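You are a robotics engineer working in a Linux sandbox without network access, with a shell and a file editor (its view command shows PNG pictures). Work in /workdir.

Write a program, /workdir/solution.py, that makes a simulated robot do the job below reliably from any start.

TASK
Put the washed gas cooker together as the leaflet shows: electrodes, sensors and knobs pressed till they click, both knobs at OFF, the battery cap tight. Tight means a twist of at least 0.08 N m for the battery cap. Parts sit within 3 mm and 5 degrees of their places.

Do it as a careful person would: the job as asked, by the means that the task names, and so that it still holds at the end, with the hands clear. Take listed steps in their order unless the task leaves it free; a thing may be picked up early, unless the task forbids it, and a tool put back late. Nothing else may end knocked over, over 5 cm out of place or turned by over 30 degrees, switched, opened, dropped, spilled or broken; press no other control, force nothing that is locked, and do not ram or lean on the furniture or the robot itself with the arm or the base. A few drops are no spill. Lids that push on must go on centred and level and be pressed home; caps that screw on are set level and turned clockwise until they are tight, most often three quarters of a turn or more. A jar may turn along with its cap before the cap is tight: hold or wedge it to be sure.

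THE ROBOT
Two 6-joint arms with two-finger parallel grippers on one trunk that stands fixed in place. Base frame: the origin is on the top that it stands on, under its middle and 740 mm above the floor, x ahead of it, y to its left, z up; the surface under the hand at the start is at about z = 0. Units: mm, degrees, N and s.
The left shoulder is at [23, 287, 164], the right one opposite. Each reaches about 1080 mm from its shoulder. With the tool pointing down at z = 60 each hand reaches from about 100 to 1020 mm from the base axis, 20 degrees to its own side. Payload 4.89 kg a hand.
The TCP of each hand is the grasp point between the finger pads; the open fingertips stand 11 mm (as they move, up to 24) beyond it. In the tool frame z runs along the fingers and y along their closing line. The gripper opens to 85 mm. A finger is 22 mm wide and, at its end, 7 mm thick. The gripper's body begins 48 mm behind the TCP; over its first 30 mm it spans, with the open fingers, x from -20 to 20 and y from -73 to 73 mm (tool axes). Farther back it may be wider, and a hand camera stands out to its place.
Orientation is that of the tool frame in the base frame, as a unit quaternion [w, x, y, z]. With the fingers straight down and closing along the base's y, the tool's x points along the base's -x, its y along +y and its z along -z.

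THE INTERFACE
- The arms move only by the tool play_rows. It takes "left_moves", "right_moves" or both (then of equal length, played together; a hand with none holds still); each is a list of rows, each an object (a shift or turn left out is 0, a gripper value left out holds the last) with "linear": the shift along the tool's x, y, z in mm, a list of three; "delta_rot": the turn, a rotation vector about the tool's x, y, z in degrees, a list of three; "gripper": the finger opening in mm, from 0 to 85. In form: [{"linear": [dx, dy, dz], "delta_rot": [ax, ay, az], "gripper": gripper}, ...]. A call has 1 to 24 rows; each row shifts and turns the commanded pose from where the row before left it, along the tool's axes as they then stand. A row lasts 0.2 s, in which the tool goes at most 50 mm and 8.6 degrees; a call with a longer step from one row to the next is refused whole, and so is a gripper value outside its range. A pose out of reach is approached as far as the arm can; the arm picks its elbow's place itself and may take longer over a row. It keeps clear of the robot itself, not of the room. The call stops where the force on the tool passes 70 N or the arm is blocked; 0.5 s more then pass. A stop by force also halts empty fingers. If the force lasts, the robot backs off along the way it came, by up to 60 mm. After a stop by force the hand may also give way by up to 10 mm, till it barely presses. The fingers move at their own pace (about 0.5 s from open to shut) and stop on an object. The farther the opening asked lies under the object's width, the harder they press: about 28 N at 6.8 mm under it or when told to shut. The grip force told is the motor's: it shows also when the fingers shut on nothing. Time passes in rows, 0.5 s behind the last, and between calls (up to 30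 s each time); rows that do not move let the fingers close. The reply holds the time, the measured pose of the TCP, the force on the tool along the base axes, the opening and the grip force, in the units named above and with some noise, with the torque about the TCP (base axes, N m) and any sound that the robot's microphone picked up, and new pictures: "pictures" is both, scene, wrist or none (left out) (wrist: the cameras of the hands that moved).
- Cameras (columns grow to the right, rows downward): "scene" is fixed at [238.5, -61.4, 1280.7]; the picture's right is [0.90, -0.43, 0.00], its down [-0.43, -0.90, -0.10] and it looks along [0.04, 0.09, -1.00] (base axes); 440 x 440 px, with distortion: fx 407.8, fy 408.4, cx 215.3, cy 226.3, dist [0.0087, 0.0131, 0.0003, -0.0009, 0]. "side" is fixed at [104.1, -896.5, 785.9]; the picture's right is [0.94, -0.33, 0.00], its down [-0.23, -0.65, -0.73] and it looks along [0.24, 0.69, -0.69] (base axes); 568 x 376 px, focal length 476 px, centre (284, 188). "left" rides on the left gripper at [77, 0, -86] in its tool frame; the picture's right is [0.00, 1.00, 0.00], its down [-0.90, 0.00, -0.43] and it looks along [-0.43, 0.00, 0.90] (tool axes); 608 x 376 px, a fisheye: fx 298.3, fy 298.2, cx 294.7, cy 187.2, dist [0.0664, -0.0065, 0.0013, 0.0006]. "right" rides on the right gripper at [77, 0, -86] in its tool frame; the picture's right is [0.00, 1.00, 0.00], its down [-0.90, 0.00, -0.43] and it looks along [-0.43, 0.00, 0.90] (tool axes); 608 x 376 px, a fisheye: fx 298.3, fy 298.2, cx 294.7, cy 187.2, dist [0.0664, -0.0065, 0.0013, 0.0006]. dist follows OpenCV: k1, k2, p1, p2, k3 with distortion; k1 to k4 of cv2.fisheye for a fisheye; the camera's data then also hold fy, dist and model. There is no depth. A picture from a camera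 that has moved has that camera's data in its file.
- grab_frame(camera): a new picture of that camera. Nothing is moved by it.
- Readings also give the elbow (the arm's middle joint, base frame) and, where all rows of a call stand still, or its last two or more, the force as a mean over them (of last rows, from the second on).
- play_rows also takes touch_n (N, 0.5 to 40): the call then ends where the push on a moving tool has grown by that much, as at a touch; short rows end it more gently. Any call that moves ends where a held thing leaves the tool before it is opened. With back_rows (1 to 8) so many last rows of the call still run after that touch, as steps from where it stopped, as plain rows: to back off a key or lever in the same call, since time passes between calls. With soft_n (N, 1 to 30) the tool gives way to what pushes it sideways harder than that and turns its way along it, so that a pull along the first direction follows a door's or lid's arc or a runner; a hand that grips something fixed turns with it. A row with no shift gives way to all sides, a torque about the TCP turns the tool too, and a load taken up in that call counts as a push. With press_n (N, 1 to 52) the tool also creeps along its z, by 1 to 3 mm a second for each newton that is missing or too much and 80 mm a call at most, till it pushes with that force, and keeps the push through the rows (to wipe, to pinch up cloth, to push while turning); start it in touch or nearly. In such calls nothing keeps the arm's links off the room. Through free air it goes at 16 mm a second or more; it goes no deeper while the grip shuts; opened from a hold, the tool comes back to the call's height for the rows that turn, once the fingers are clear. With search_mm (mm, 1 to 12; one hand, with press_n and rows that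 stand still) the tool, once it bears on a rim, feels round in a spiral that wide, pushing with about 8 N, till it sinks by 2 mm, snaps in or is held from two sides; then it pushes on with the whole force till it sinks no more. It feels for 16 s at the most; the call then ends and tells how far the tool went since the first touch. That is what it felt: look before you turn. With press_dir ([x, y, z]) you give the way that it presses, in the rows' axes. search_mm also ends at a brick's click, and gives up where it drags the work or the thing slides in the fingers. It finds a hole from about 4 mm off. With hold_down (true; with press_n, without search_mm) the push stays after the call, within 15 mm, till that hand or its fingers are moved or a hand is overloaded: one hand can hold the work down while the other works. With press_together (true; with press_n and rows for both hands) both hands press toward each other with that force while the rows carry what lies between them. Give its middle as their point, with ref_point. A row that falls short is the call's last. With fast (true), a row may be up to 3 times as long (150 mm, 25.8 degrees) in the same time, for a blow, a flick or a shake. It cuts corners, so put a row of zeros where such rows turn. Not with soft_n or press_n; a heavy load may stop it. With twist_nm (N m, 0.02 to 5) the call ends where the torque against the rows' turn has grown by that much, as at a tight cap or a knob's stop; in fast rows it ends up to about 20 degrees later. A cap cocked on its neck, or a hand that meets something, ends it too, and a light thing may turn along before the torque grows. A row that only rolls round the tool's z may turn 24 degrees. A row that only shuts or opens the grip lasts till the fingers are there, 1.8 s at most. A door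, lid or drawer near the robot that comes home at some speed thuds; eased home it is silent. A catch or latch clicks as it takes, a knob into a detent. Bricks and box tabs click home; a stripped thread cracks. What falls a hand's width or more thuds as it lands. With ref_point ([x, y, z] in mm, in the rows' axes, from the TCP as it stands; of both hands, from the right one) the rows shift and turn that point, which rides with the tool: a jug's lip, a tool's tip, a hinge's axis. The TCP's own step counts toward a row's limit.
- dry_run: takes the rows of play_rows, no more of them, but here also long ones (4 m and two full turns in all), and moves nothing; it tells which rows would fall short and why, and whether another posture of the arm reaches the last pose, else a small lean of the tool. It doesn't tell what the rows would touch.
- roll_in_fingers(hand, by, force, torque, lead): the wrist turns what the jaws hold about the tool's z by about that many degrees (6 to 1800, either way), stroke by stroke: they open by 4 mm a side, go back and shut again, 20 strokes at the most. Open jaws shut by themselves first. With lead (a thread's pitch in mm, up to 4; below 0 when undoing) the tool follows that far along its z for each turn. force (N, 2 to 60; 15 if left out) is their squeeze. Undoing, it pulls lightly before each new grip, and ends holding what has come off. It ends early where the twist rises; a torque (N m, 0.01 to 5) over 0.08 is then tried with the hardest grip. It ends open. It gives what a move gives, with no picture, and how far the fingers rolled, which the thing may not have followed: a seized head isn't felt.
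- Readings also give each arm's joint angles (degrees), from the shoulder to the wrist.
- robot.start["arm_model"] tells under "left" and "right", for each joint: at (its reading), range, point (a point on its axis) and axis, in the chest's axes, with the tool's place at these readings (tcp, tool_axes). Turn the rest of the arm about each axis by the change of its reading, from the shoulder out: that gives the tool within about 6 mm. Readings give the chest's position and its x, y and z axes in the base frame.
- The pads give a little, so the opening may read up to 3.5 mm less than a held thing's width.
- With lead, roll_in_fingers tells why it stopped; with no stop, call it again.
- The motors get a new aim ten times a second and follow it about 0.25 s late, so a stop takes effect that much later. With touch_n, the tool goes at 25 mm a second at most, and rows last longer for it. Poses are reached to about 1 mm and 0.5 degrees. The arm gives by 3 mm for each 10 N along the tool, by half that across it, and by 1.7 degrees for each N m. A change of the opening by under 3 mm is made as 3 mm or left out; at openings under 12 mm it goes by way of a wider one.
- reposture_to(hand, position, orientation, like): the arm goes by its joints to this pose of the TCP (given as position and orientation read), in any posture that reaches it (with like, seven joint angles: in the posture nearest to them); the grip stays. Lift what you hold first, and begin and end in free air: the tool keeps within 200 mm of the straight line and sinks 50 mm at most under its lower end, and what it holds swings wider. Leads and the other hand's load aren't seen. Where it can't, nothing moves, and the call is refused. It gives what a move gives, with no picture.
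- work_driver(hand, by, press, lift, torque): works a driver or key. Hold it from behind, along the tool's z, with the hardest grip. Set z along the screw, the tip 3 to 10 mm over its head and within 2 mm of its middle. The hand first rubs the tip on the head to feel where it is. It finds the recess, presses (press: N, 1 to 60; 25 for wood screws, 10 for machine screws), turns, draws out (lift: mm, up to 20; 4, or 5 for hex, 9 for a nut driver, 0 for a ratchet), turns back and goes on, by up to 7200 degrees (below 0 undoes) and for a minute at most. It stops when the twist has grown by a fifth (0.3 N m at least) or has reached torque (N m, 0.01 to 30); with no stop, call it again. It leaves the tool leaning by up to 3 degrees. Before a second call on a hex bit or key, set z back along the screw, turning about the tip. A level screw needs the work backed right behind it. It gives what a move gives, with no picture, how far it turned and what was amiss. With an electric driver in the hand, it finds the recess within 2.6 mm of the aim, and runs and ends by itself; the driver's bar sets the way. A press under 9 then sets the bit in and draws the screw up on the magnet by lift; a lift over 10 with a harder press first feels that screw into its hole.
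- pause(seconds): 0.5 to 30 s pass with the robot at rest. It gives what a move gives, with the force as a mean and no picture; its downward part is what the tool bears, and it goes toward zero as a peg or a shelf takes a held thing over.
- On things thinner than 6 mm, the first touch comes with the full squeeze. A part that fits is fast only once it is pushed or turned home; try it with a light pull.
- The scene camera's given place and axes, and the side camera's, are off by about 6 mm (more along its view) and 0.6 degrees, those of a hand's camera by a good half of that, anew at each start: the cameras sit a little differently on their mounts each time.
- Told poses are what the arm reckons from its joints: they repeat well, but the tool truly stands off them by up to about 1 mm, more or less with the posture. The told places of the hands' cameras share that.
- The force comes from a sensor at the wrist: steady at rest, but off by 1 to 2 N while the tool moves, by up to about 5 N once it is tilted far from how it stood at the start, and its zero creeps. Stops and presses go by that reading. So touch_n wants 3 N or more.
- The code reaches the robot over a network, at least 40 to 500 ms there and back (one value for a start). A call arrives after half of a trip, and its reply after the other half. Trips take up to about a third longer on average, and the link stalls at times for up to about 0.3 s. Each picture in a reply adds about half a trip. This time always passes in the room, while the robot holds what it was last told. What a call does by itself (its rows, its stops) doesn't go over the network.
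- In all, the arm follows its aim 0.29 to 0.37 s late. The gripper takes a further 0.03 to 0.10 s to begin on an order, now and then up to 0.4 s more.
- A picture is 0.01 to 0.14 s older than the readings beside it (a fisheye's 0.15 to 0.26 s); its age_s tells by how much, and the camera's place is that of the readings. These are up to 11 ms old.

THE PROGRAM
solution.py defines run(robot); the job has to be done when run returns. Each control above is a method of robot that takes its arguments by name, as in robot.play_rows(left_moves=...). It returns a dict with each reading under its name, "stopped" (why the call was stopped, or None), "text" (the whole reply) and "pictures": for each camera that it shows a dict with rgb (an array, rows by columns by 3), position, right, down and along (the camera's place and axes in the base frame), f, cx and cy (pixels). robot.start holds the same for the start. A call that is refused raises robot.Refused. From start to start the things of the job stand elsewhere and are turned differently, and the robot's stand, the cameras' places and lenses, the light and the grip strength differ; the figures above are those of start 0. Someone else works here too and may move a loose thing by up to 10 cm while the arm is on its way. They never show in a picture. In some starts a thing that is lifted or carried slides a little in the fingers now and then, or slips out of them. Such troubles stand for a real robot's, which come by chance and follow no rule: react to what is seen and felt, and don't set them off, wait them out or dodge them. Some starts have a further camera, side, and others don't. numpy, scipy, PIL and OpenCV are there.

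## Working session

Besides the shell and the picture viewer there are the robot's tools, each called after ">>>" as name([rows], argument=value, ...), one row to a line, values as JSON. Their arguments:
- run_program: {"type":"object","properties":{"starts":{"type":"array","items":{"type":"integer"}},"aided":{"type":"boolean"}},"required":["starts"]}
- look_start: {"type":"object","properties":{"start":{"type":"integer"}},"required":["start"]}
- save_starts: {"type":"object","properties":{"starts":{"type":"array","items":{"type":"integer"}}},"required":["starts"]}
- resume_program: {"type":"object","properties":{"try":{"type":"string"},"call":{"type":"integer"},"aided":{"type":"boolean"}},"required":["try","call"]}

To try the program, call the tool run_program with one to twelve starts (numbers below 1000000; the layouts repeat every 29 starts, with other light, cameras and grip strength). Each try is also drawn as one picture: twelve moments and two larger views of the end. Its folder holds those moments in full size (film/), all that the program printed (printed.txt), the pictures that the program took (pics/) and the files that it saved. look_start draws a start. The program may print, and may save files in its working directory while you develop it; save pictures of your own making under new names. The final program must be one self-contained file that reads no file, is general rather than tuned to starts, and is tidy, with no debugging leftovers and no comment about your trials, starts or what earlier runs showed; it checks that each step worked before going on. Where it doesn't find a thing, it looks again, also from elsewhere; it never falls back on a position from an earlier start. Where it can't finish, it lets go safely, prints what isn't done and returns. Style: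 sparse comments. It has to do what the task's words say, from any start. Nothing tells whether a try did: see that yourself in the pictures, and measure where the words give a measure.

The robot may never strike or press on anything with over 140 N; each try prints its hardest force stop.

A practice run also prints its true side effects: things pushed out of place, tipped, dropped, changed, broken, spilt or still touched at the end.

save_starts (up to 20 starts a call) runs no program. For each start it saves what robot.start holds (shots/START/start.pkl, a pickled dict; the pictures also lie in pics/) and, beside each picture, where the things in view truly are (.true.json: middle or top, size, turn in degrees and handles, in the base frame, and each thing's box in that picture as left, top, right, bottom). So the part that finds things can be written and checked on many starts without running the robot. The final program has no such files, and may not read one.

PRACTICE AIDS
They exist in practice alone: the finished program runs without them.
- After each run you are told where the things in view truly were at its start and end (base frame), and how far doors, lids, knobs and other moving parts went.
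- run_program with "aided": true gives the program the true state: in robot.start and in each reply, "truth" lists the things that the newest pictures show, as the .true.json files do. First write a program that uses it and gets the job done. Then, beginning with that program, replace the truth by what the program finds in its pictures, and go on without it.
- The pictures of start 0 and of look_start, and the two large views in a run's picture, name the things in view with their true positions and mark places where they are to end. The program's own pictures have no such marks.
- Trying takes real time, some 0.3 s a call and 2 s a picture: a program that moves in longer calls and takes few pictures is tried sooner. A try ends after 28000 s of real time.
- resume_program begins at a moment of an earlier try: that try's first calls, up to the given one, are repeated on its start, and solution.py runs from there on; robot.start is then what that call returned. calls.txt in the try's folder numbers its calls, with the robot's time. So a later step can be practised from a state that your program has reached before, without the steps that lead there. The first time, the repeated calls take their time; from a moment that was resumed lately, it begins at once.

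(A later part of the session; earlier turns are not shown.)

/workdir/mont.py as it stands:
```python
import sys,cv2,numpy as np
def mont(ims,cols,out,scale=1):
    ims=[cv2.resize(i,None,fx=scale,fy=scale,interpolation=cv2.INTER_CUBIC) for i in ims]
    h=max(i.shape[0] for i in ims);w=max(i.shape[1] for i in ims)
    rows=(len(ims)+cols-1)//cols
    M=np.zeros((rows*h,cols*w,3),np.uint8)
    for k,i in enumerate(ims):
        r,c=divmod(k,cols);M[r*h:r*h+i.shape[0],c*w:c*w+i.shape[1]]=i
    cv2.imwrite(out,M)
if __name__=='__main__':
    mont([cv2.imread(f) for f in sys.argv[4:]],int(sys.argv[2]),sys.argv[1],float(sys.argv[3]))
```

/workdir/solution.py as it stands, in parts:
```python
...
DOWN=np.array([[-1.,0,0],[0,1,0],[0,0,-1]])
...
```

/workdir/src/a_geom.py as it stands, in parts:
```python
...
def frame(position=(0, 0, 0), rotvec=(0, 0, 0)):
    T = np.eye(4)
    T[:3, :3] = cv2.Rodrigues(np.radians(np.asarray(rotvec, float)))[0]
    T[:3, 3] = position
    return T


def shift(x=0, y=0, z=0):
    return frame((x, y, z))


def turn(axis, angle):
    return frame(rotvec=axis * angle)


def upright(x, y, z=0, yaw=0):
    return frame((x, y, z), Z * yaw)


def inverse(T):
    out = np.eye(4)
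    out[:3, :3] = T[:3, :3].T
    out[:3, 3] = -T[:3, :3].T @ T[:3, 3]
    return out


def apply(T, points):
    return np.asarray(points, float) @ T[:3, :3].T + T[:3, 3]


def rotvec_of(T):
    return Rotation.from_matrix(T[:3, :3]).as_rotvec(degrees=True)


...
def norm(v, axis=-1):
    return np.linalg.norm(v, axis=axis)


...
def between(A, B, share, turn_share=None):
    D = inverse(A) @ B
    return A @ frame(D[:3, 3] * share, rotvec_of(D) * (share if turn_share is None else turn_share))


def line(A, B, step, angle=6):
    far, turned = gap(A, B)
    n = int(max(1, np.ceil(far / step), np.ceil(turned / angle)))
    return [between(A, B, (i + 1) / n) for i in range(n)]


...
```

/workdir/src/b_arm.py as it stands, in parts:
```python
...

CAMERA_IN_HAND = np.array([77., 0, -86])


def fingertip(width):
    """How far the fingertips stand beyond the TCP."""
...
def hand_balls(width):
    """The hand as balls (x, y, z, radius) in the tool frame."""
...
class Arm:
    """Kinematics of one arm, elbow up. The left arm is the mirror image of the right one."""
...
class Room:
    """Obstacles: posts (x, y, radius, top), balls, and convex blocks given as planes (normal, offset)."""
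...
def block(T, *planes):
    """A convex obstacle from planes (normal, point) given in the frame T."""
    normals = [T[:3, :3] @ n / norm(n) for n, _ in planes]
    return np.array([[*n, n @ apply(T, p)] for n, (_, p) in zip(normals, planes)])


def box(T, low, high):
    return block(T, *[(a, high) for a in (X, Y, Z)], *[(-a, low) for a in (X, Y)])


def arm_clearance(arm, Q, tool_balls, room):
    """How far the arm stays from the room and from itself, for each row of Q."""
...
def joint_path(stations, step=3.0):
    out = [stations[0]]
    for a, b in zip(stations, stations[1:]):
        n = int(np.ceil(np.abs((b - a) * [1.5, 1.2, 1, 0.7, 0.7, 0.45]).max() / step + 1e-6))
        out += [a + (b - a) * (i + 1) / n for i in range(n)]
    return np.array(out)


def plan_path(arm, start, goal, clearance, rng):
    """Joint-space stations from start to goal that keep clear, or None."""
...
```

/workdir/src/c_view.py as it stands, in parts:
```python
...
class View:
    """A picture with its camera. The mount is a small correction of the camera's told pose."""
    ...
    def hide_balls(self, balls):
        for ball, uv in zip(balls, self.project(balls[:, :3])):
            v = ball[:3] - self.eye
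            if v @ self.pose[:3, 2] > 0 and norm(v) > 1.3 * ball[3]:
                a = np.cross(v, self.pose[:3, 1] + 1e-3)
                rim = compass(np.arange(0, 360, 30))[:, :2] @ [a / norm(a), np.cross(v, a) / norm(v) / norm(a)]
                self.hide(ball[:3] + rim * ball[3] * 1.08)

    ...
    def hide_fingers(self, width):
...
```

View /workdir/v/a.png

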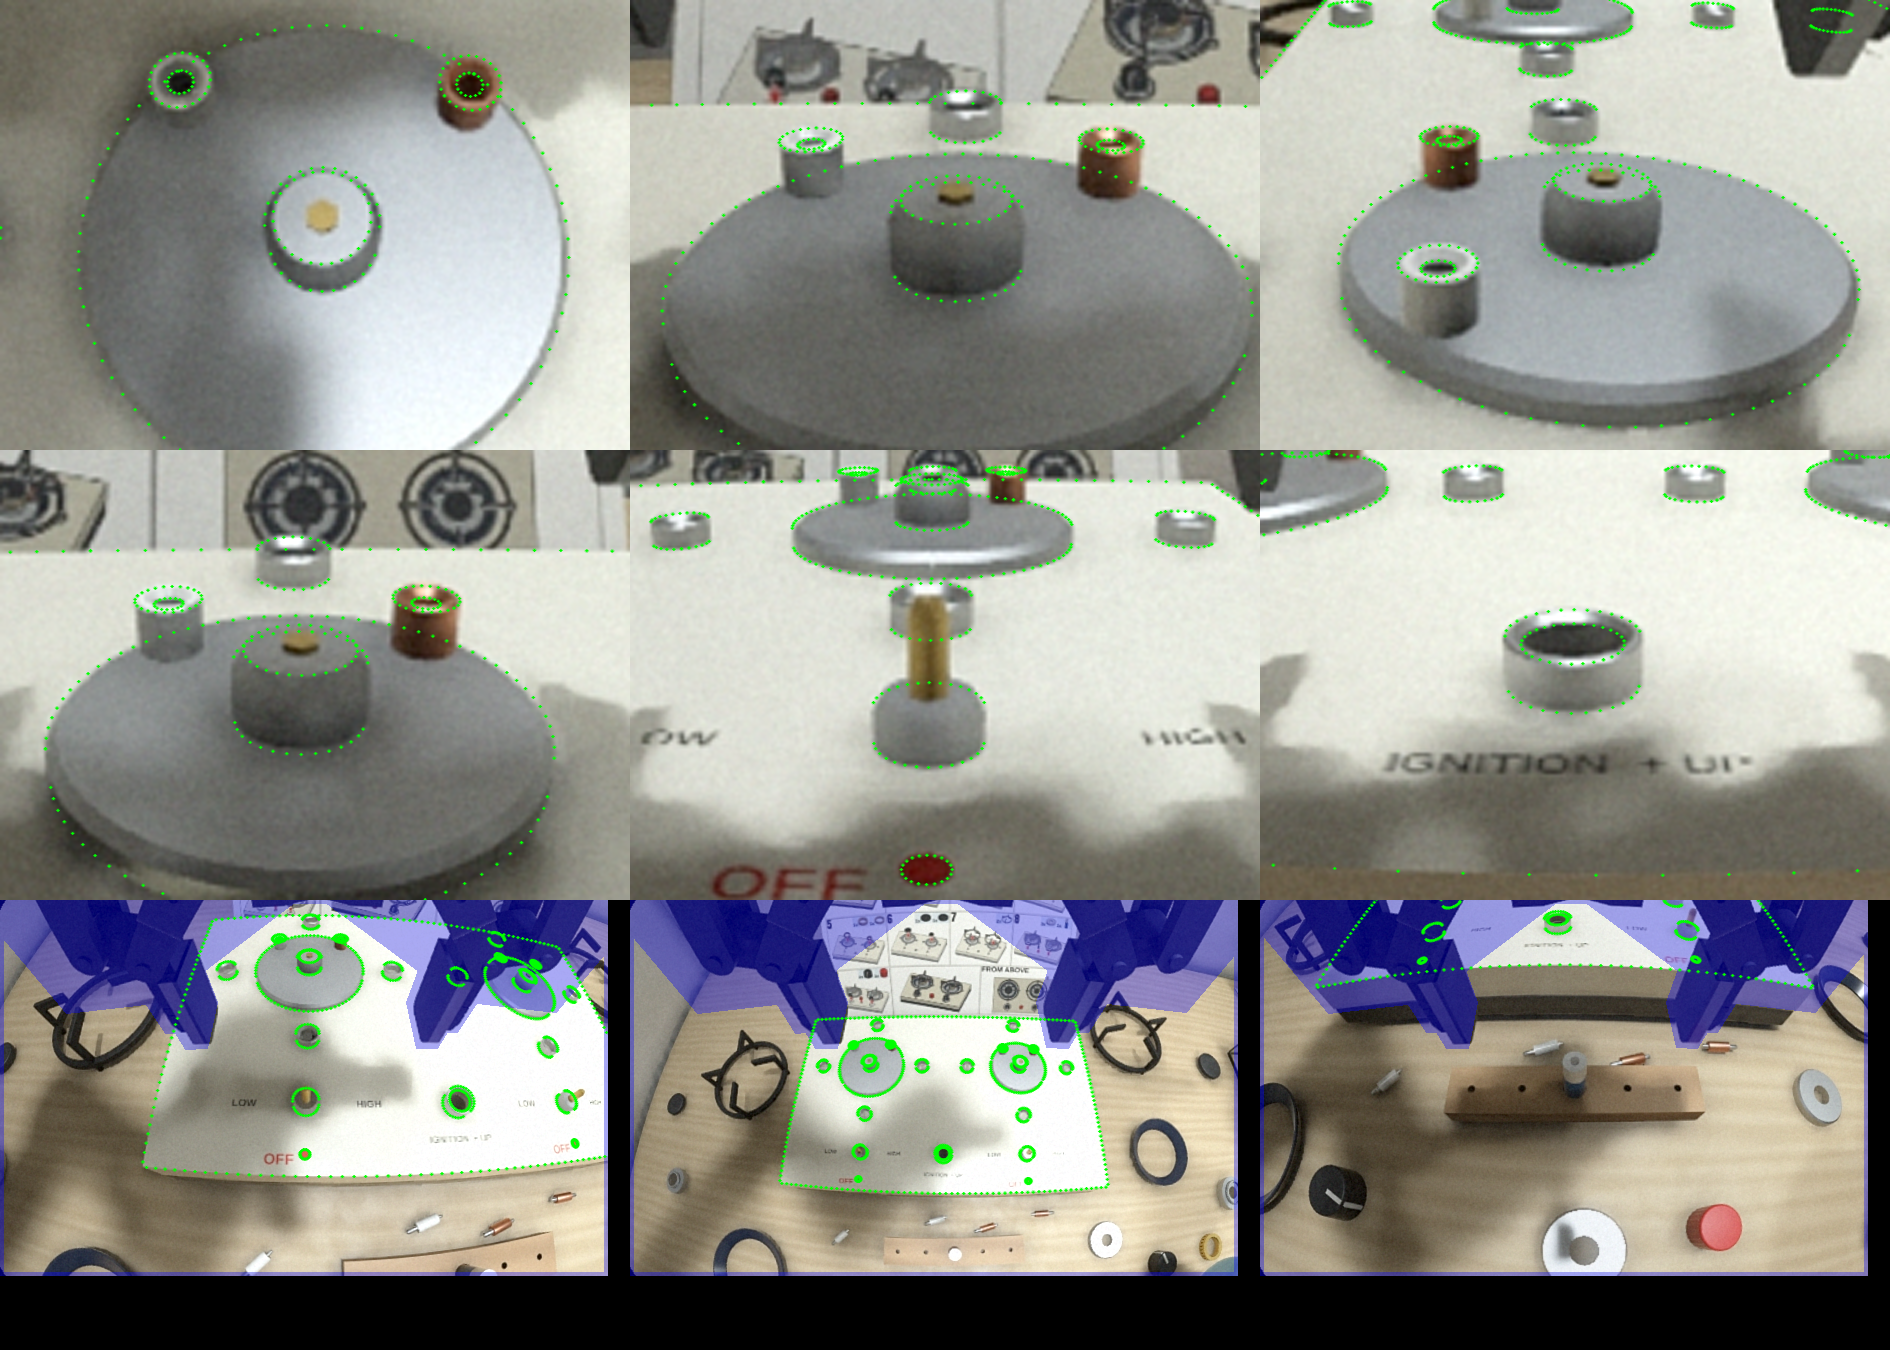

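```bash
cd /workdir; cat > src/f_hand.py <<'E'


# ---------------------------------------------------------------- driving a hand

class Hand:
    """One arm with its gripper and camera. It keeps track of the commanded pose, as rows are relative to it."""

    def __init__(self, robot, side, readings):
        self.robot, self.side, self.readings = robot, side, readings
        self.arm = Arm(robot.start['arm_model'][side], np.array(robot.start['chest position']))
        self.aim = self.pose
        self.mount = np.zeros(6)
        self.load = np.zeros((0, 4))
        self.other = None

    def read(self, name):
        return self.readings[f'{self.side}_{name}']

    @property
    def pose(self):
        T = frame(self.read('position'))
        T[:3, :3] = Rotation.from_quat(np.roll(self.read('orientation'), -1)).as_matrix()
        return T

    @property
    def joints(self):
        return np.delete(self.read('joint angles'), 2)

    @property
    def width(self):
        return self.read('width')

    @property
    def force(self):
        return np.array(self.read('contact_force'))

    def balls(self, q=None):
        groups = self.arm.balls(self.joints if q is None else q, hand_balls(self.width))
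        balls = np.vstack([g[0] for g in groups] + [self.arm.column])
        return balls[balls[:, 3] > 8]

    def note(self, reply):
        self.readings.update({k: v for k, v in reply.items() if k.startswith(('left_', 'right_'))})
        return reply

    def play(self, poses=(), rest=0, grip=None, **options):
        """Plays rows through the poses, then rests for some rows. It ends early at a stop."""
        poses = list(poses)
        poses += [poses[-1] if poses else self.aim] * rest
        for i in range(0, len(poses), 24):
            stations = [self.aim] + poses[i:i + 24]
            steps = [inverse(A) @ B for A, B in zip(stations, stations[1:])]
            rows = [{'linear': D[:3, 3].round(4).tolist(), 'delta_rot': rotvec_of(D).round(4).tolist()} for D in steps]
            if grip is not None:
                rows[0]['gripper'] = float(np.clip(grip, 0, 85))
            given = {k: v for k, v in options.items() if k != 'pictures' or i + 24 >= len(poses)}
            reply = self.note(self.robot.play_rows(**{f'{self.side}_moves': rows}, **given))
            far, turned = gap(stations[-1], self.pose)
            if reply['stopped'] or far > 6 or turned > 4:
                self.aim = self.pose
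                break
            self.aim = stations[-1]
        return reply

    def settle(self):
        """In free air the commanded pose is where the hand is, but for a little scatter."""
        far, turned = gap(self.aim, self.pose)
        self.aim = between(self.aim, self.pose, 0.3 if far < 1.3 else 0.9, 0.2 if turned < 0.8 else 0.9)

    def grip(self, width):
        return self.play(rest=1, grip=width)

    def straight(self, goal, step=20, **options):
        reply = self.play(line(self.aim, goal, step), **options)
        if not reply['stopped'] and gap(goal, self.pose)[0] < 6:
            self.settle()
        return reply

    def exactly(self, goal, within=0.6, step=20):
        """Goes straight to a pose in free air, and once more if the hand came to rest beside it."""
        self.straight(goal, step, rest=1)
        for _ in range(3):
            far, turned = norm((self.pose - goal)[:2, 3]), gap(goal, self.pose)[1]
            if far < within and turned < 0.8:
                break
            self.play([shift(z=2.5) @ goal, goal], rest=1)
            self.settle()

    def follow(self, stations, goal, **options):
        """Goes along a joint-space path that ends at the pose goal, easing in and out."""
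        dense = [self.arm.tool(q) for q in joint_path(stations, 0.4)[1:-1]] + [goal]
        gaps = np.array([gap(A, B) for A, B in zip([self.aim] + dense, dense)])
        used = np.cumsum(np.max(gaps / [44, 7.6], 1))
        marks = np.r_[0.4, np.linspace(1.1, used[-1] - 1.1, int(max(used[-1] - 2.2, 0) + 2)), used[-1] - 0.4]
        marks = np.sort(marks[(marks > 0) & (marks < used[-1])])
        poses = [self.aim]
        for T in [dense[i] for i in np.searchsorted(used, marks)] + [goal]:
            poses += line(poses[-1], T, 49, 8.4)
        reply = self.play(poses[1:], **options)
        far, turned = gap(goal, self.pose)
        if far < 6 and turned < 4:
            self.settle()
        return reply

    def view(self, reply=None):
        if not reply or self.side not in reply['pictures']:
            reply = self.play(rest=2, pictures='wrist')
        view = View(reply['pictures'][self.side], self.mount, self.pose)
        view.hide_fingers(self.width)
        near, far, _ = self.arm.balls(self.joints, hand_balls(self.width))
        view.hide_balls(np.vstack([near[0], far[0, :6], self.arm.column, self.other.balls(), MAST]))
        return view
E
python3 - <<'E'
s=open('/workdir/src/b_arm.py').read()
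s=s.replace("CAMERA_IN_HAND = np.array([77., 0, -86])\n","CAMERA_IN_HAND = np.array([77., 0, -86])\nMAST = np.array([[0, 0, 15, 57], [35, 0, 65, 42], [-45, 0, 65, 55], [0, 0, 65, 50]]\n                + [[-10, 0, z, 34] for z in range(110, 800, 35)], float)\n")
open('/workdir/src/b_arm.py','w').write(s)
E
cat > dev/spy.py <<'E'


import pickle as _pk, time as _time
class Spy:
    def __init__(s,robot):
        s._r=robot;s.start=robot.start;s.Refused=robot.Refused;s.n=0;s.f=open('log.pkl','wb');s.t=0
        _pk.dump(('start',{},robot.start,''),s.f);s.tag=''
    def __getattr__(s,name):
        def call(**kw):
            s.n+=1
            r=getattr(s._r,name)(**kw)
            _pk.dump((name,kw,r,s.tag),s.f);s.f.flush();s.t=r.get('time_s',s.t);s.last=r
            extra={k:v for k,v in r.items() if not k.startswith(('left_','right_','chest','text','pictures','time','stopped','truth','every row')) and 'joints allow' not in k}
            if r['stopped'] or extra: print('   #%d'%s.n,name,{k:v for k,v in kw.items() if 'moves' not in k},str(r['stopped'])[:110],extra or '')
            return r
        return call
def rd(h,tag=''):
    print('#%d'%h.robot.n,tag,h.side,np.round(h.pose[:3,3],1),'aim-',np.round((h.aim-h.pose)[:3,3],1),'F',h.force,'M',h.read('moment'),'w',h.width,h.read('grasp_force'))
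E
cat >> dev/load.py <<'E'
def readlog(run):
    f=open(glob.glob(f'/workdir/runs/{run}*/log.pkl')[0],'rb');out=[]
    while True:
        try: out.append(pickle.load(f))
        except Exception: return out
class FakeRobot:
    def __init__(s,start): s.start=start
def logviews(L,mounts=None):
    rdg=dict(L[0][2]);fr=FakeRobot(L[0][2]);H={s:Hand(fr,s,rdg) for s in('left','right')};H['left'].other,H['right'].other=H['right'],H['left']
    out=[]
    for n,(name,kw,r,tag) in enumerate(L):
        H['left'].note(r)
        for c in r.get('pictures',{}):
            if c in H:
                if mounts: H[c].mount=mounts[c]
                v=H[c].view(r);v.side=c;v.n=n;v.tag=tag;v.width=H[c].width;out.append(v)
    return out
E
cat > dev/exp_common.py <<'E'
C0=upright(447.4,11.05,61.5,-0.97)
def setup(robot):
    robot=Spy(robot);rdg=dict(robot.start)
    L,R=Hand(robot,'left',rdg),Hand(robot,'right',rdg);L.other,R.other=R,L
    return robot,L,R
POSTS=np.array([[190,294,64,15],[272,-484,30,21],[40,190,30,12],[525,-531,30,15],[500,354,77,60],[140,-5,26,9],[362,-334,56,15],[307,471,22,21],[193,-415,22,12],[450,529,23,15],[580,-330,77,60],[242,-214,26,9],[244,0,7,54],[190,160,20,25],[110,-60,15,24]],float)
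def room(h):
    blocks=[box(C0,(-130,-210,0),(130,210,24)),block(C0,((-.75,0,.66),(165,0,-61)),(Y,(0,230,0)),(-Y,(0,-230,0)),(Z,(0,0,240))),block(C0,(-X,(390,0,0))),block(C0,(-Y,(0,600,0))),box(C0,(-260,-2000,0),(400,-610,90))]
    return Room(POSTS,blocks,np.vstack([h.other.balls(),MAST]))
def travel(h,T,**kw):
    q=h.arm.joints(T)
    if q is None: print('no ik',T[:3,3]);return
    rm=room(h);tb=hand_balls(h.width)
    cl=lambda Q:arm_clearance(h.arm,Q,tb,rm)
    c=cl(q)[0]
    if c<0: print('blocked',T[:3,3],c);return
    st=plan_path(h.arm,h.joints,q,cl,np.random.default_rng(0))
    if st is None: print('no path');return
    r=h.follow(st,T,**kw)
    if gap(T,h.pose)[0]>2: print('short',gap(T,h.pose),c)
    return r
def tool(p,yaw,lean=0): return upright(*p,yaw)@turn(Y,lean)@DOWN
def lookat(h,t,dist,az,el,tag=''):
    T=tool((0,0,0),az,el-64.54);d=apply(upright(0,0,0,az)@turn(Y,el),X)
    T[:3,3]=np.array(t)-d*dist-T[:3,:3]@CAMERA_IN_HAND
    h.robot.tag=tag
    return travel(h,T,rest=2,pictures='wrist')
E
cat > dev/e1.py <<'E'
def run(robot):
    robot,L,R=setup(robot)
    travel(L,tool((420,330,300),-40))
    for yaw in (0,90,-90,-150):
        robot.tag='cal';travel(R,tool((450,-40,230),yaw),rest=2,pictures='wrist')
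    for w,yaw in ((15,90),(60,90),(15,0)):
        R.grip(w);travel(R,tool((400,-150,260),yaw))
        robot.tag='hand';travel(L,tool((400,130,330),-90,-55),rest=2,pictures='wrist')
    R.grip(85);travel(L,tool((420,330,300),-40))
    for tag,t,vs in [('lbh',(272,-484,10),[(150,170,45),(160,-90,64.5),(170,170,25),(170,150,25)]),('sfr',(193,-415,6),[(160,160,35),(180,-170,30),(190,150,50)]),('knob',(165,-250,12),[(170,150,40)]),('ps',(580,-330,30),[(220,0,64.5),(220,-60,30),(220,30,22)]),('ssr',(362,-334,8),[(190,0,80),(220,130,15),(170,0,64.5)]),('lbc',(525,-531,8),[(170,0,64.5),(170,20,22)])]:
        for v in vs: lookat(R,t,*v,tag)
    travel(R,tool((450,-500,300),0))
    for tag,t,vs in [('lfr',(40,190,6),[(160,-150,64.5),(170,-170,30),(190,-130,50),(170,160,30)]),('knob',(195,170,12),[(160,-90,64.5),(170,-150,30)]),('cap',(110,-55,10),[(160,-120,64.5),(170,-130,25)]),('pin',(257,154,4),[(145,-45,64.5),(150,-135,40),(150,0,40)]),('rack',(244,0,20),[(200,0,64.5),(200,-20,25),(200,-80,30)]),('kb',(140,-5,6),[(170,-131,40),(170,-41,40),(170,139,40)]),('lsr',(190,294,8),[(220,170,45),(240,-170,30)]),('sbh',(307,471,10),[(170,130,30),(170,160,45)])]:
        for v in vs: lookat(L,t,*v,tag)
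    travel(L,tool((420,330,300),-40))
E
cat > build.sh <<'E'
#!/bin/bash
cd /workdir; cat src/*.py "$@" > solution.py; python3 -m py_compile solution.py
E
chmod +x build.sh; ./build.sh dev/spy.py dev/exp_common.py dev/e1.py
```

```text
(no output)
```

>>> run_program(starts=[0])

```text
start 0: the program ran to its end; ended at 170 s after 50 calls; force stops 0; side effects: none; picture: runs/007_start0/film.png
truly, at the start (base frame, mm): gas cooker body middle [455.0, 11.0, 43.0], turned -91.0 degrees; large spill ring middle [190.0, 294.0, 8.0], turned 101.0 degrees; large burner head middle [272.0, -484.0, 10.0], turned 13.0 degrees; large flame ring middle [40.0, 190.0, 6.0], turned -7.0 degrees; large burner cap middle [525.0, -531.0, 7.0], turned -2.0 degrees; pan support middle [500.0, 354.0, 30.0], turned -168.0 degrees; knob bezel middle [140.0, -5.0, 4.0], turned -41.0 degrees; small spill ring middle [362.0, -334.0, 8.0], turned -120.0 degrees; small burner head middle [307.0, 471.0, 10.0], turned 83.0 degrees; small flame ring middle [193.0, -415.0, 6.0], turned -15.0 degrees; small burner cap middle [450.0, 529.0, 7.0], turned -156.0 degrees; pan support middle [580.0, -330.0, 30.0], turned 13.0 degrees; knob bezel middle [242.0, -214.0, 4.0], turned 176.0 degrees; ignition battery middle [244.0, 0.0, 29.0], turned -90.0 degrees; white spark electrode middle [257.0, 154.0, 5.0], turned 135.0 degrees; copper flame sensor middle [289.0, -122.0, 5.0], turned -90.0 degrees
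truly, at the end (base frame, mm): gas cooker body middle [455.0, 11.0, 43.0], turned -91.0 degrees; large spill ring middle [190.0, 294.0, 8.0], turned 101.0 degrees; large burner head middle [272.0, -484.0, 10.0], turned 13.0 degrees; large flame ring middle [40.0, 190.0, 6.0], turned -7.0 degrees; large burner cap middle [525.0, -531.0, 7.0], turned -2.0 degrees; pan support middle [500.0, 354.0, 30.0], turned -168.0 degrees; knob bezel middle [140.0, -5.0, 4.0], turned -41.0 degrees; small spill ring middle [362.0, -334.0, 8.0], turned -120.0 degrees; small burner head middle [307.0, 471.0, 10.0], turned 83.0 degrees; small flame ring middle [193.0, -415.0, 6.0], turned -15.0 degrees; small burner cap middle [450.0, 529.0, 7.0], turned -156.0 degrees; pan support middle [580.0, -330.0, 30.0], turned 13.0 degrees; knob bezel middle [242.0, -214.0, 4.0], turned 176.0 degrees; ignition battery middle [244.0, 0.0, 29.0], turned -90.0 degrees; white spark electrode middle [257.0, 154.0, 5.0], turned 135.0 degrees; copper flame sensor middle [289.0, -122.0, 5.0], turned -90.0 degrees
no ik [450. -40. 230.]
blocked [ 306.59113052 -503.97119852   64.54308678] -9.833051085377747
blocked [ 215.52095004 -428.00247657   87.63409955] -18.224125380682935
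   #26 play_rows {'pictures': 'wrist'} None {'right hand out of reach, approached as far as the arm can': "row 1 (row 1: the arm would meet the robot's body; short by 39.0 mm and 0.0 degrees)"}
short (np.float64(129.0002696884086), np.float64(0.20949204332866003)) 20.154614902268165
blocked [ 528.8731341  -531.           75.49327543] -7.985292598029332
blocked [ 484.83544942 -545.61870088   60.37791383] -31.64533709012062
blocked [ 32.91743201 185.91087747  64.46742259] -78.59877031694805
   #36 play_rows {'pictures': 'wrist'} None {'left hand out of reach, approached as far as the arm can': "row 19 (row 19: the arm would meet the robot's body; short by 19.0 mm and 5.0 degrees)"}
short (np.float64(25.988254351179332), np.float64(7.163246671224511)) 13.196381319932996
no ik [ 56.71566166 209.92094984  87.63409955]
blocked [225.34263841 187.51833046  69.81674315] -1.8106769396917173
blocked [105.91087747 -62.08256799  68.46742259] -12.270144394948701
blocked [267.34915228 143.65084772  48.92864333] -7.745177280305313
blocked [263.46558243 160.46558243  54.16667703] -15.904744471622394
blocked [180.91690206  22.96036993  87.22163464] -6.875128010539584
blocked [121.53632957  11.05022383  69.02242923] -10.30972004754802
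no ik [243.4101429  284.58235076 108.27017958]
no ik [284.20517254 310.61091364 100.81674315]
```

```bash
cd /workdir && ls -la && ls src dev runs v | head -150 && wc -l src/* && cat build.sh
```

```text
total 76
drwxr-xr-x 10 agent agent  4096 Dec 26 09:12 .
drwxr-xr-x 22 root  root   4096 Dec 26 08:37 ..
drwxr-xr-x  2 agent agent  4096 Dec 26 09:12 __pycache__
-rwxr-xr-x  1 agent agent    92 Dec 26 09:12 build.sh
drwxr-xr-x  2 agent agent  4096 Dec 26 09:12 dev
-rw-r--r--  1 agent agent   536 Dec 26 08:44 mont.py
drwxr-xr-x  2 agent agent  4096 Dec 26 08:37 pics
drwxr-xr-x  7 agent agent  4096 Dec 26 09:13 runs
drwxr-xr-x 31 agent agent  4096 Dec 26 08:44 shots
-rw-r--r--  1 agent agent 26962 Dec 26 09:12 solution.py
drwxr-xr-x  2 agent agent  4096 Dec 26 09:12 src
drwxr-xr-x  3 agent agent  4096 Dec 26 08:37 start0
drwxr-xr-x  2 agent agent  4096 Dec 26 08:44 v
dev:
base0.py
body.pkl
e1.py
exp_common.py
geo.py
load.py
m_body.py
spy.py
t1.py
t2.py
t_fk.py

runs:
003_start0
004_start0
005_start0
006_start0
007_start0

src:
a_geom.py
b_arm.py
c_view.py
f_hand.py

v:
a.png
b.png
   90 src/a_geom.py
  190 src/b_arm.py
  146 src/c_view.py
  112 src/f_hand.py
  538 total
#!/bin/bash
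cd /workdir; cat src/*.py "$@" > solution.py; python3 -m py_compile solution.py
```

```bash
cd /workdir && cat src/a_geom.py src/b_arm.py
```

```text
"""Puts the washed gas cooker together, step by step as its leaflet shows. Units: mm, degrees, N."""
import itertools
from dataclasses import dataclass, field

import cv2
import numpy as np
from scipy.spatial.transform import Rotation

X, Y, Z = np.eye(3)


class Trouble(Exception):
    """A step did not work out."""


# ---------------------------------------------------------------- frames

def frame(position=(0, 0, 0), rotvec=(0, 0, 0)):
    T = np.eye(4)
    T[:3, :3] = cv2.Rodrigues(np.radians(np.asarray(rotvec, float)))[0]
    T[:3, 3] = position
    return T


def shift(x=0, y=0, z=0):
    return frame((x, y, z))


def turn(axis, angle):
    return frame(rotvec=axis * angle)


def upright(x, y, z=0, yaw=0):
    return frame((x, y, z), Z * yaw)


def inverse(T):
    out = np.eye(4)
    out[:3, :3] = T[:3, :3].T
    out[:3, 3] = -T[:3, :3].T @ T[:3, 3]
    return out


def apply(T, points):
    return np.asarray(points, float) @ T[:3, :3].T + T[:3, 3]


def rotvec_of(T):
    return Rotation.from_matrix(T[:3, :3]).as_rotvec(degrees=True)


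def heading_of(vector):
    return np.degrees(np.arctan2(vector[1], vector[0]))


def tilt_of(T):
    return np.degrees(np.arccos(np.clip(T[2, 2], -1, 1)))


def wrap(angle, period=360):
    return (angle + period / 2) % period - period / 2


def norm(v, axis=-1):
    return np.linalg.norm(v, axis=axis)


def gap(A, B):
    """Distance and angle between two poses."""
    D = inverse(A) @ B
    return norm(D[:3, 3]), norm(rotvec_of(D))


def between(A, B, share, turn_share=None):
    D = inverse(A) @ B
    return A @ frame(D[:3, 3] * share, rotvec_of(D) * (share if turn_share is None else turn_share))


def line(A, B, step, angle=6):
    far, turned = gap(A, B)
    n = int(max(1, np.ceil(far / step), np.ceil(turned / angle)))
    return [between(A, B, (i + 1) / n) for i in range(n)]


def compass(angles):
    a = np.radians(np.asarray(angles, float))
    return np.stack([np.cos(a), np.sin(a), 0 * a], -1)


DOWN = turn(Y, 180)


# ---------------------------------------------------------------- the arms and the room round them

CAMERA_IN_HAND = np.array([77., 0, -86])
MAST = np.array([[0, 0, 15, 57], [35, 0, 65, 42], [-45, 0, 65, 55], [0, 0, 65, 50]]
                + [[-10, 0, z, 34] for z in range(110, 800, 35)], float)


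def fingertip(width):
    """How far the fingertips stand beyond the TCP."""
    return np.sqrt(57.15 ** 2 - (width / 2 - 5) ** 2) - 32.9


def hand_balls(width):
    """The hand as balls (x, y, z, radius) in the tool frame."""
    tip, half = fingertip(width), width / 2
    balls = [(0, 0, -105, 45), (86, 0, -103, 31), (55, 0, -125, 24)]
    for s in (-1, 1):
        balls += [(0, s * 22, -70, 26), (0, s * 50, -62, 24), (0, s * (half / 2 + 30), tip / 2 - 52, 22),
                  (0, s * (half + 15), tip - 48, 20), (0, s * (half + 8), tip - 27, 9),
                  (0, s * (half + 8), tip - 13, 6)]
        balls += [(x, s * (half + y), tip - z, 0.5) for x in (-11, -5.5, 0, 5.5, 11)
                  for y, z in ((0, 0), (7, 0), (0, 11), (7, 11), (3.5, 24))]
    return np.array(balls, float)


class Arm:
    """Kinematics of one arm, elbow up. The left arm is the mirror image of the right one."""
    SHOULDER, UPPER, FORE, SIDE, WRIST, TOOL = 138, 425, 392.2, 134, 100, 242

    def __init__(self, model, chest):
        self.base = np.array(model['point'][0]) + chest
        self.mirror = np.array([1, np.sign(model['axis'][0][2]), 1])
        self.low, self.high = np.delete(np.array(model['range']), 2, 0).T + [[4], [-4]]
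        self.low[[2, 4]], self.high[4] = (12, 22), 158
        self.column = np.array([[*self.base[:2], z, r] for z, r in ((10, 77), (60, 66), (115, 63), (175, 63))])

    def _links(self, Q):
        a = np.radians(np.atleast_2d(Q)).T[:, :, None]
        zero = 0 * a[0]
        ahead = np.hstack([np.cos(a[0]), np.sin(a[0]), zero])
        side = np.hstack([-np.sin(a[0]), np.cos(a[0]), zero])
        upper, fore, wrist, under = (np.sin(t) * ahead + np.cos(t) * Z for t in (
            a[1], a[1] + a[2], a[1] + a[2] - a[3] + np.pi / 2, a[1] + a[2] - a[3] + np.pi))
        z = np.sin(a[4]) * under + np.cos(a[4]) * side
        x = -np.cos(a[5]) * wrist + np.sin(a[5]) * np.cross(z, -wrist)
        side, upper, fore, wrist, x, z = (v * self.mirror for v in (side, upper, fore, wrist, x, z))
        T = np.tile(np.eye(4), (len(x), 1, 1))
        T[:, :3, :3] = np.stack([x, np.cross(z, x), z], -1)
        T[:, :3, 3] = (self.base + self.UPPER * upper + self.FORE * fore + self.SIDE * side
                       + self.WRIST * wrist + self.TOOL * z)
        return T, side, upper, fore, wrist, z

    def tool(self, q):
        return self._links(q)[0][0]

    def joints(self, T):
        """The joint angles for a tool pose, or None."""
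        x, z = T[:3, 0] * self.mirror, T[:3, 2] * self.mirror
        v = (T[:3, 3] - self.base) * self.mirror - self.TOOL * z
        reach = np.hypot(v[0], v[1])
        if reach < self.SIDE + 45:
            return None
        q0 = np.arctan2(v[1], v[0]) - np.arcsin(self.SIDE / reach)
        ahead, side = np.array([np.cos(q0), np.sin(q0), 0]), np.array([-np.sin(q0), np.cos(q0), 0])
        pitch = np.arctan2(-z @ ahead, -z[2])
        wrist = np.cos(pitch) * ahead - np.sin(pitch) * Z
        u, w = v @ ahead - self.WRIST * np.cos(pitch), v[2] + self.WRIST * np.sin(pitch)
        cos_elbow = (u * u + w * w - self.UPPER ** 2 - self.FORE ** 2) / (2 * self.UPPER * self.FORE)
        if abs(cos_elbow) >= 1:
            return None
        q2 = np.arccos(cos_elbow)
        q1 = np.arctan2(u, w) - np.arctan2(self.FORE * np.sin(q2), self.UPPER + self.FORE * cos_elbow)
        q = np.degrees([q0, q1, q2, q1 + q2 - pitch, np.arccos(np.clip(z @ side, -1, 1)),
                        np.arctan2(x @ np.cross(z, -wrist), -x @ wrist)])
        q[0] = wrap(q[0])
        return q if np.all((q > self.low) & (q < self.high)) else None

    def balls(self, Q, tool_balls):
        """Balls of the upper arm, of the forearm and wrist, and of the hand, for each row of Q."""
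        T, side, upper, fore, wrist, z = self._links(Q)
        elbow = self.base + self.UPPER * upper
        bend = elbow + self.FORE * fore
        cross = bend + self.SIDE * side + self.WRIST * wrist
        near = [(self.base + 70 * side, 62), (self.base + self.SHOULDER * side, 68)]
        near += [(self.base + self.SHOULDER * side + t * upper, 56) for t in np.arange(60, 400, 60)]
        near += [(elbow + t * side, r) for t, r in ((self.SHOULDER, 68), (70, 62), (7, 64))]
        far = [(elbow + 7 * side + t * fore, 44) for t in np.arange(70, 380, 50)]
        far += [(bend + t * side, 50) for t in (0, 60, self.SIDE)]
        far += [(cross + t * wrist, 46) for t in (-118, -50)] + [(cross + t * z, 46) for t in (-18, 30, 85)]
        groups = [np.stack([np.column_stack([p, np.full(len(p), r)]) for p, r in g], 1) for g in (near, far)]
        hand = np.repeat(tool_balls[None], len(T), 0)
        hand[..., :3] = np.einsum('nij,kj->nki', T[:, :3, :3], tool_balls[:, :3]) + T[:, None, :3, 3]
        return groups + [hand]


def ball_gap(a, b):
    """Smallest gap between two sets of balls, for each leading index."""
    d = norm(a[..., :, None, :3] - b[..., None, :, :3]) - a[..., :, None, 3] - b[..., None, :, 3]
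    return d.min((-1, -2))


def solid_gap(*outside):
    outside = np.stack(np.broadcast_arrays(*outside))
    return norm(np.maximum(outside, 0), 0) + np.minimum(outside.max(0), 0)


@dataclass
class Room:
    """Obstacles: posts (x, y, radius, top), balls, and convex blocks given as planes (normal, offset)."""
    posts: np.ndarray
    blocks: list
    balls: np.ndarray

    def clearance(self, balls):
        p, r = balls[..., :3], balls[..., 3]
        d = p[..., 2] - r
        for planes in self.blocks:
            d = np.minimum(d, (p @ planes[:, :3].T - planes[:, 3]).max(-1) - r)
        radial = norm(p[..., None, :2] - self.posts[:, :2]) - self.posts[:, 2]
        d = np.minimum(d, solid_gap(radial, p[..., None, 2] - self.posts[:, 3]).min(-1) - r)
        return np.minimum(d.min(-1), ball_gap(balls, self.balls) - 6)


def block(T, *planes):
    """A convex obstacle from planes (normal, point) given in the frame T."""
    normals = [T[:3, :3] @ n / norm(n) for n, _ in planes]
    return np.array([[*n, n @ apply(T, p)] for n, (_, p) in zip(normals, planes)])


def box(T, low, high):
    return block(T, *[(a, high) for a in (X, Y, Z)], *[(-a, low) for a in (X, Y)])


def arm_clearance(arm, Q, tool_balls, room):
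    """How far the arm stays from the room and from itself, for each row of Q."""
    near, far, hand = arm.balls(Q, tool_balls)
    own = np.concatenate([near[:, :8], np.repeat(arm.column[None], len(near), 0)], 1)
    links = np.concatenate([near, far], 1)
    links[..., 3] += 8
    return np.min([room.clearance(links), room.clearance(hand), ball_gap(hand, own) - 4,
                   ball_gap(far[:, 5:], own), ball_gap(hand[:, 1:3], far[:, :9]) - 4], 0)


def joint_path(stations, step=3.0):
    out = [stations[0]]
    for a, b in zip(stations, stations[1:]):
        n = int(np.ceil(np.abs((b - a) * [1.5, 1.2, 1, 0.7, 0.7, 0.45]).max() / step + 1e-6))
        out += [a + (b - a) * (i + 1) / n for i in range(n)]
    return np.array(out)


def plan_path(arm, start, goal, clearance, rng):
    """Joint-space stations from start to goal that keep clear, or None."""
    ends = clearance(np.array([start, goal]))

    def free(stations, margin):
        Q = joint_path(stations)
        allowed = np.minimum(margin, np.minimum(*(end - 1 + 1.5 * np.abs(Q - q).max(1)
                                                  for end, q in zip(ends, (start, goal)))))
        return np.all(clearance(Q) >= allowed)

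    def lifted(q, height):
        T = arm.tool(q)
        top = arm.joints(shift(z=max(0, height - T[2, 3])) @ T)
        return q if top is None else top

    for margin, height in itertools.product((22, 10), (0, 170, 230, 300, 380)):
        stations = [start, lifted(start, height), lifted(goal, height), goal]
        if free(stations, margin):
            return stations
    trees = [[[start]], [[goal]]]
    for i in range(500):
        mine, other = trees[i % 2], trees[1 - i % 2]
        aim = start + (goal - start) * rng.uniform() + rng.normal(0, [30, 25, 20, 30, 15, 40])
        aim = np.clip(aim, arm.low, arm.high)
        trail = min(mine, key=lambda t: norm(t[-1] - aim))
        aim = trail[-1] + (aim - trail[-1]) * min(1, 35 / norm(aim - trail[-1]))
        if arm.joints(arm.tool(aim)) is None or not free([trail[-1], aim], 10):
            continue
        mine.append(trail + [aim])
        back = min(other, key=lambda t: norm(t[-1] - aim))
        if free([aim, back[-1]], 10):
            stations = (mine[-1] + back[::-1])[::1 - 2 * (i % 2)]
            for k in range(len(stations) - 2, 0, -1):
                if free([stations[k - 1], stations[k + 1]], 10):
                    del stations[k]
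            return stations
    return None
```

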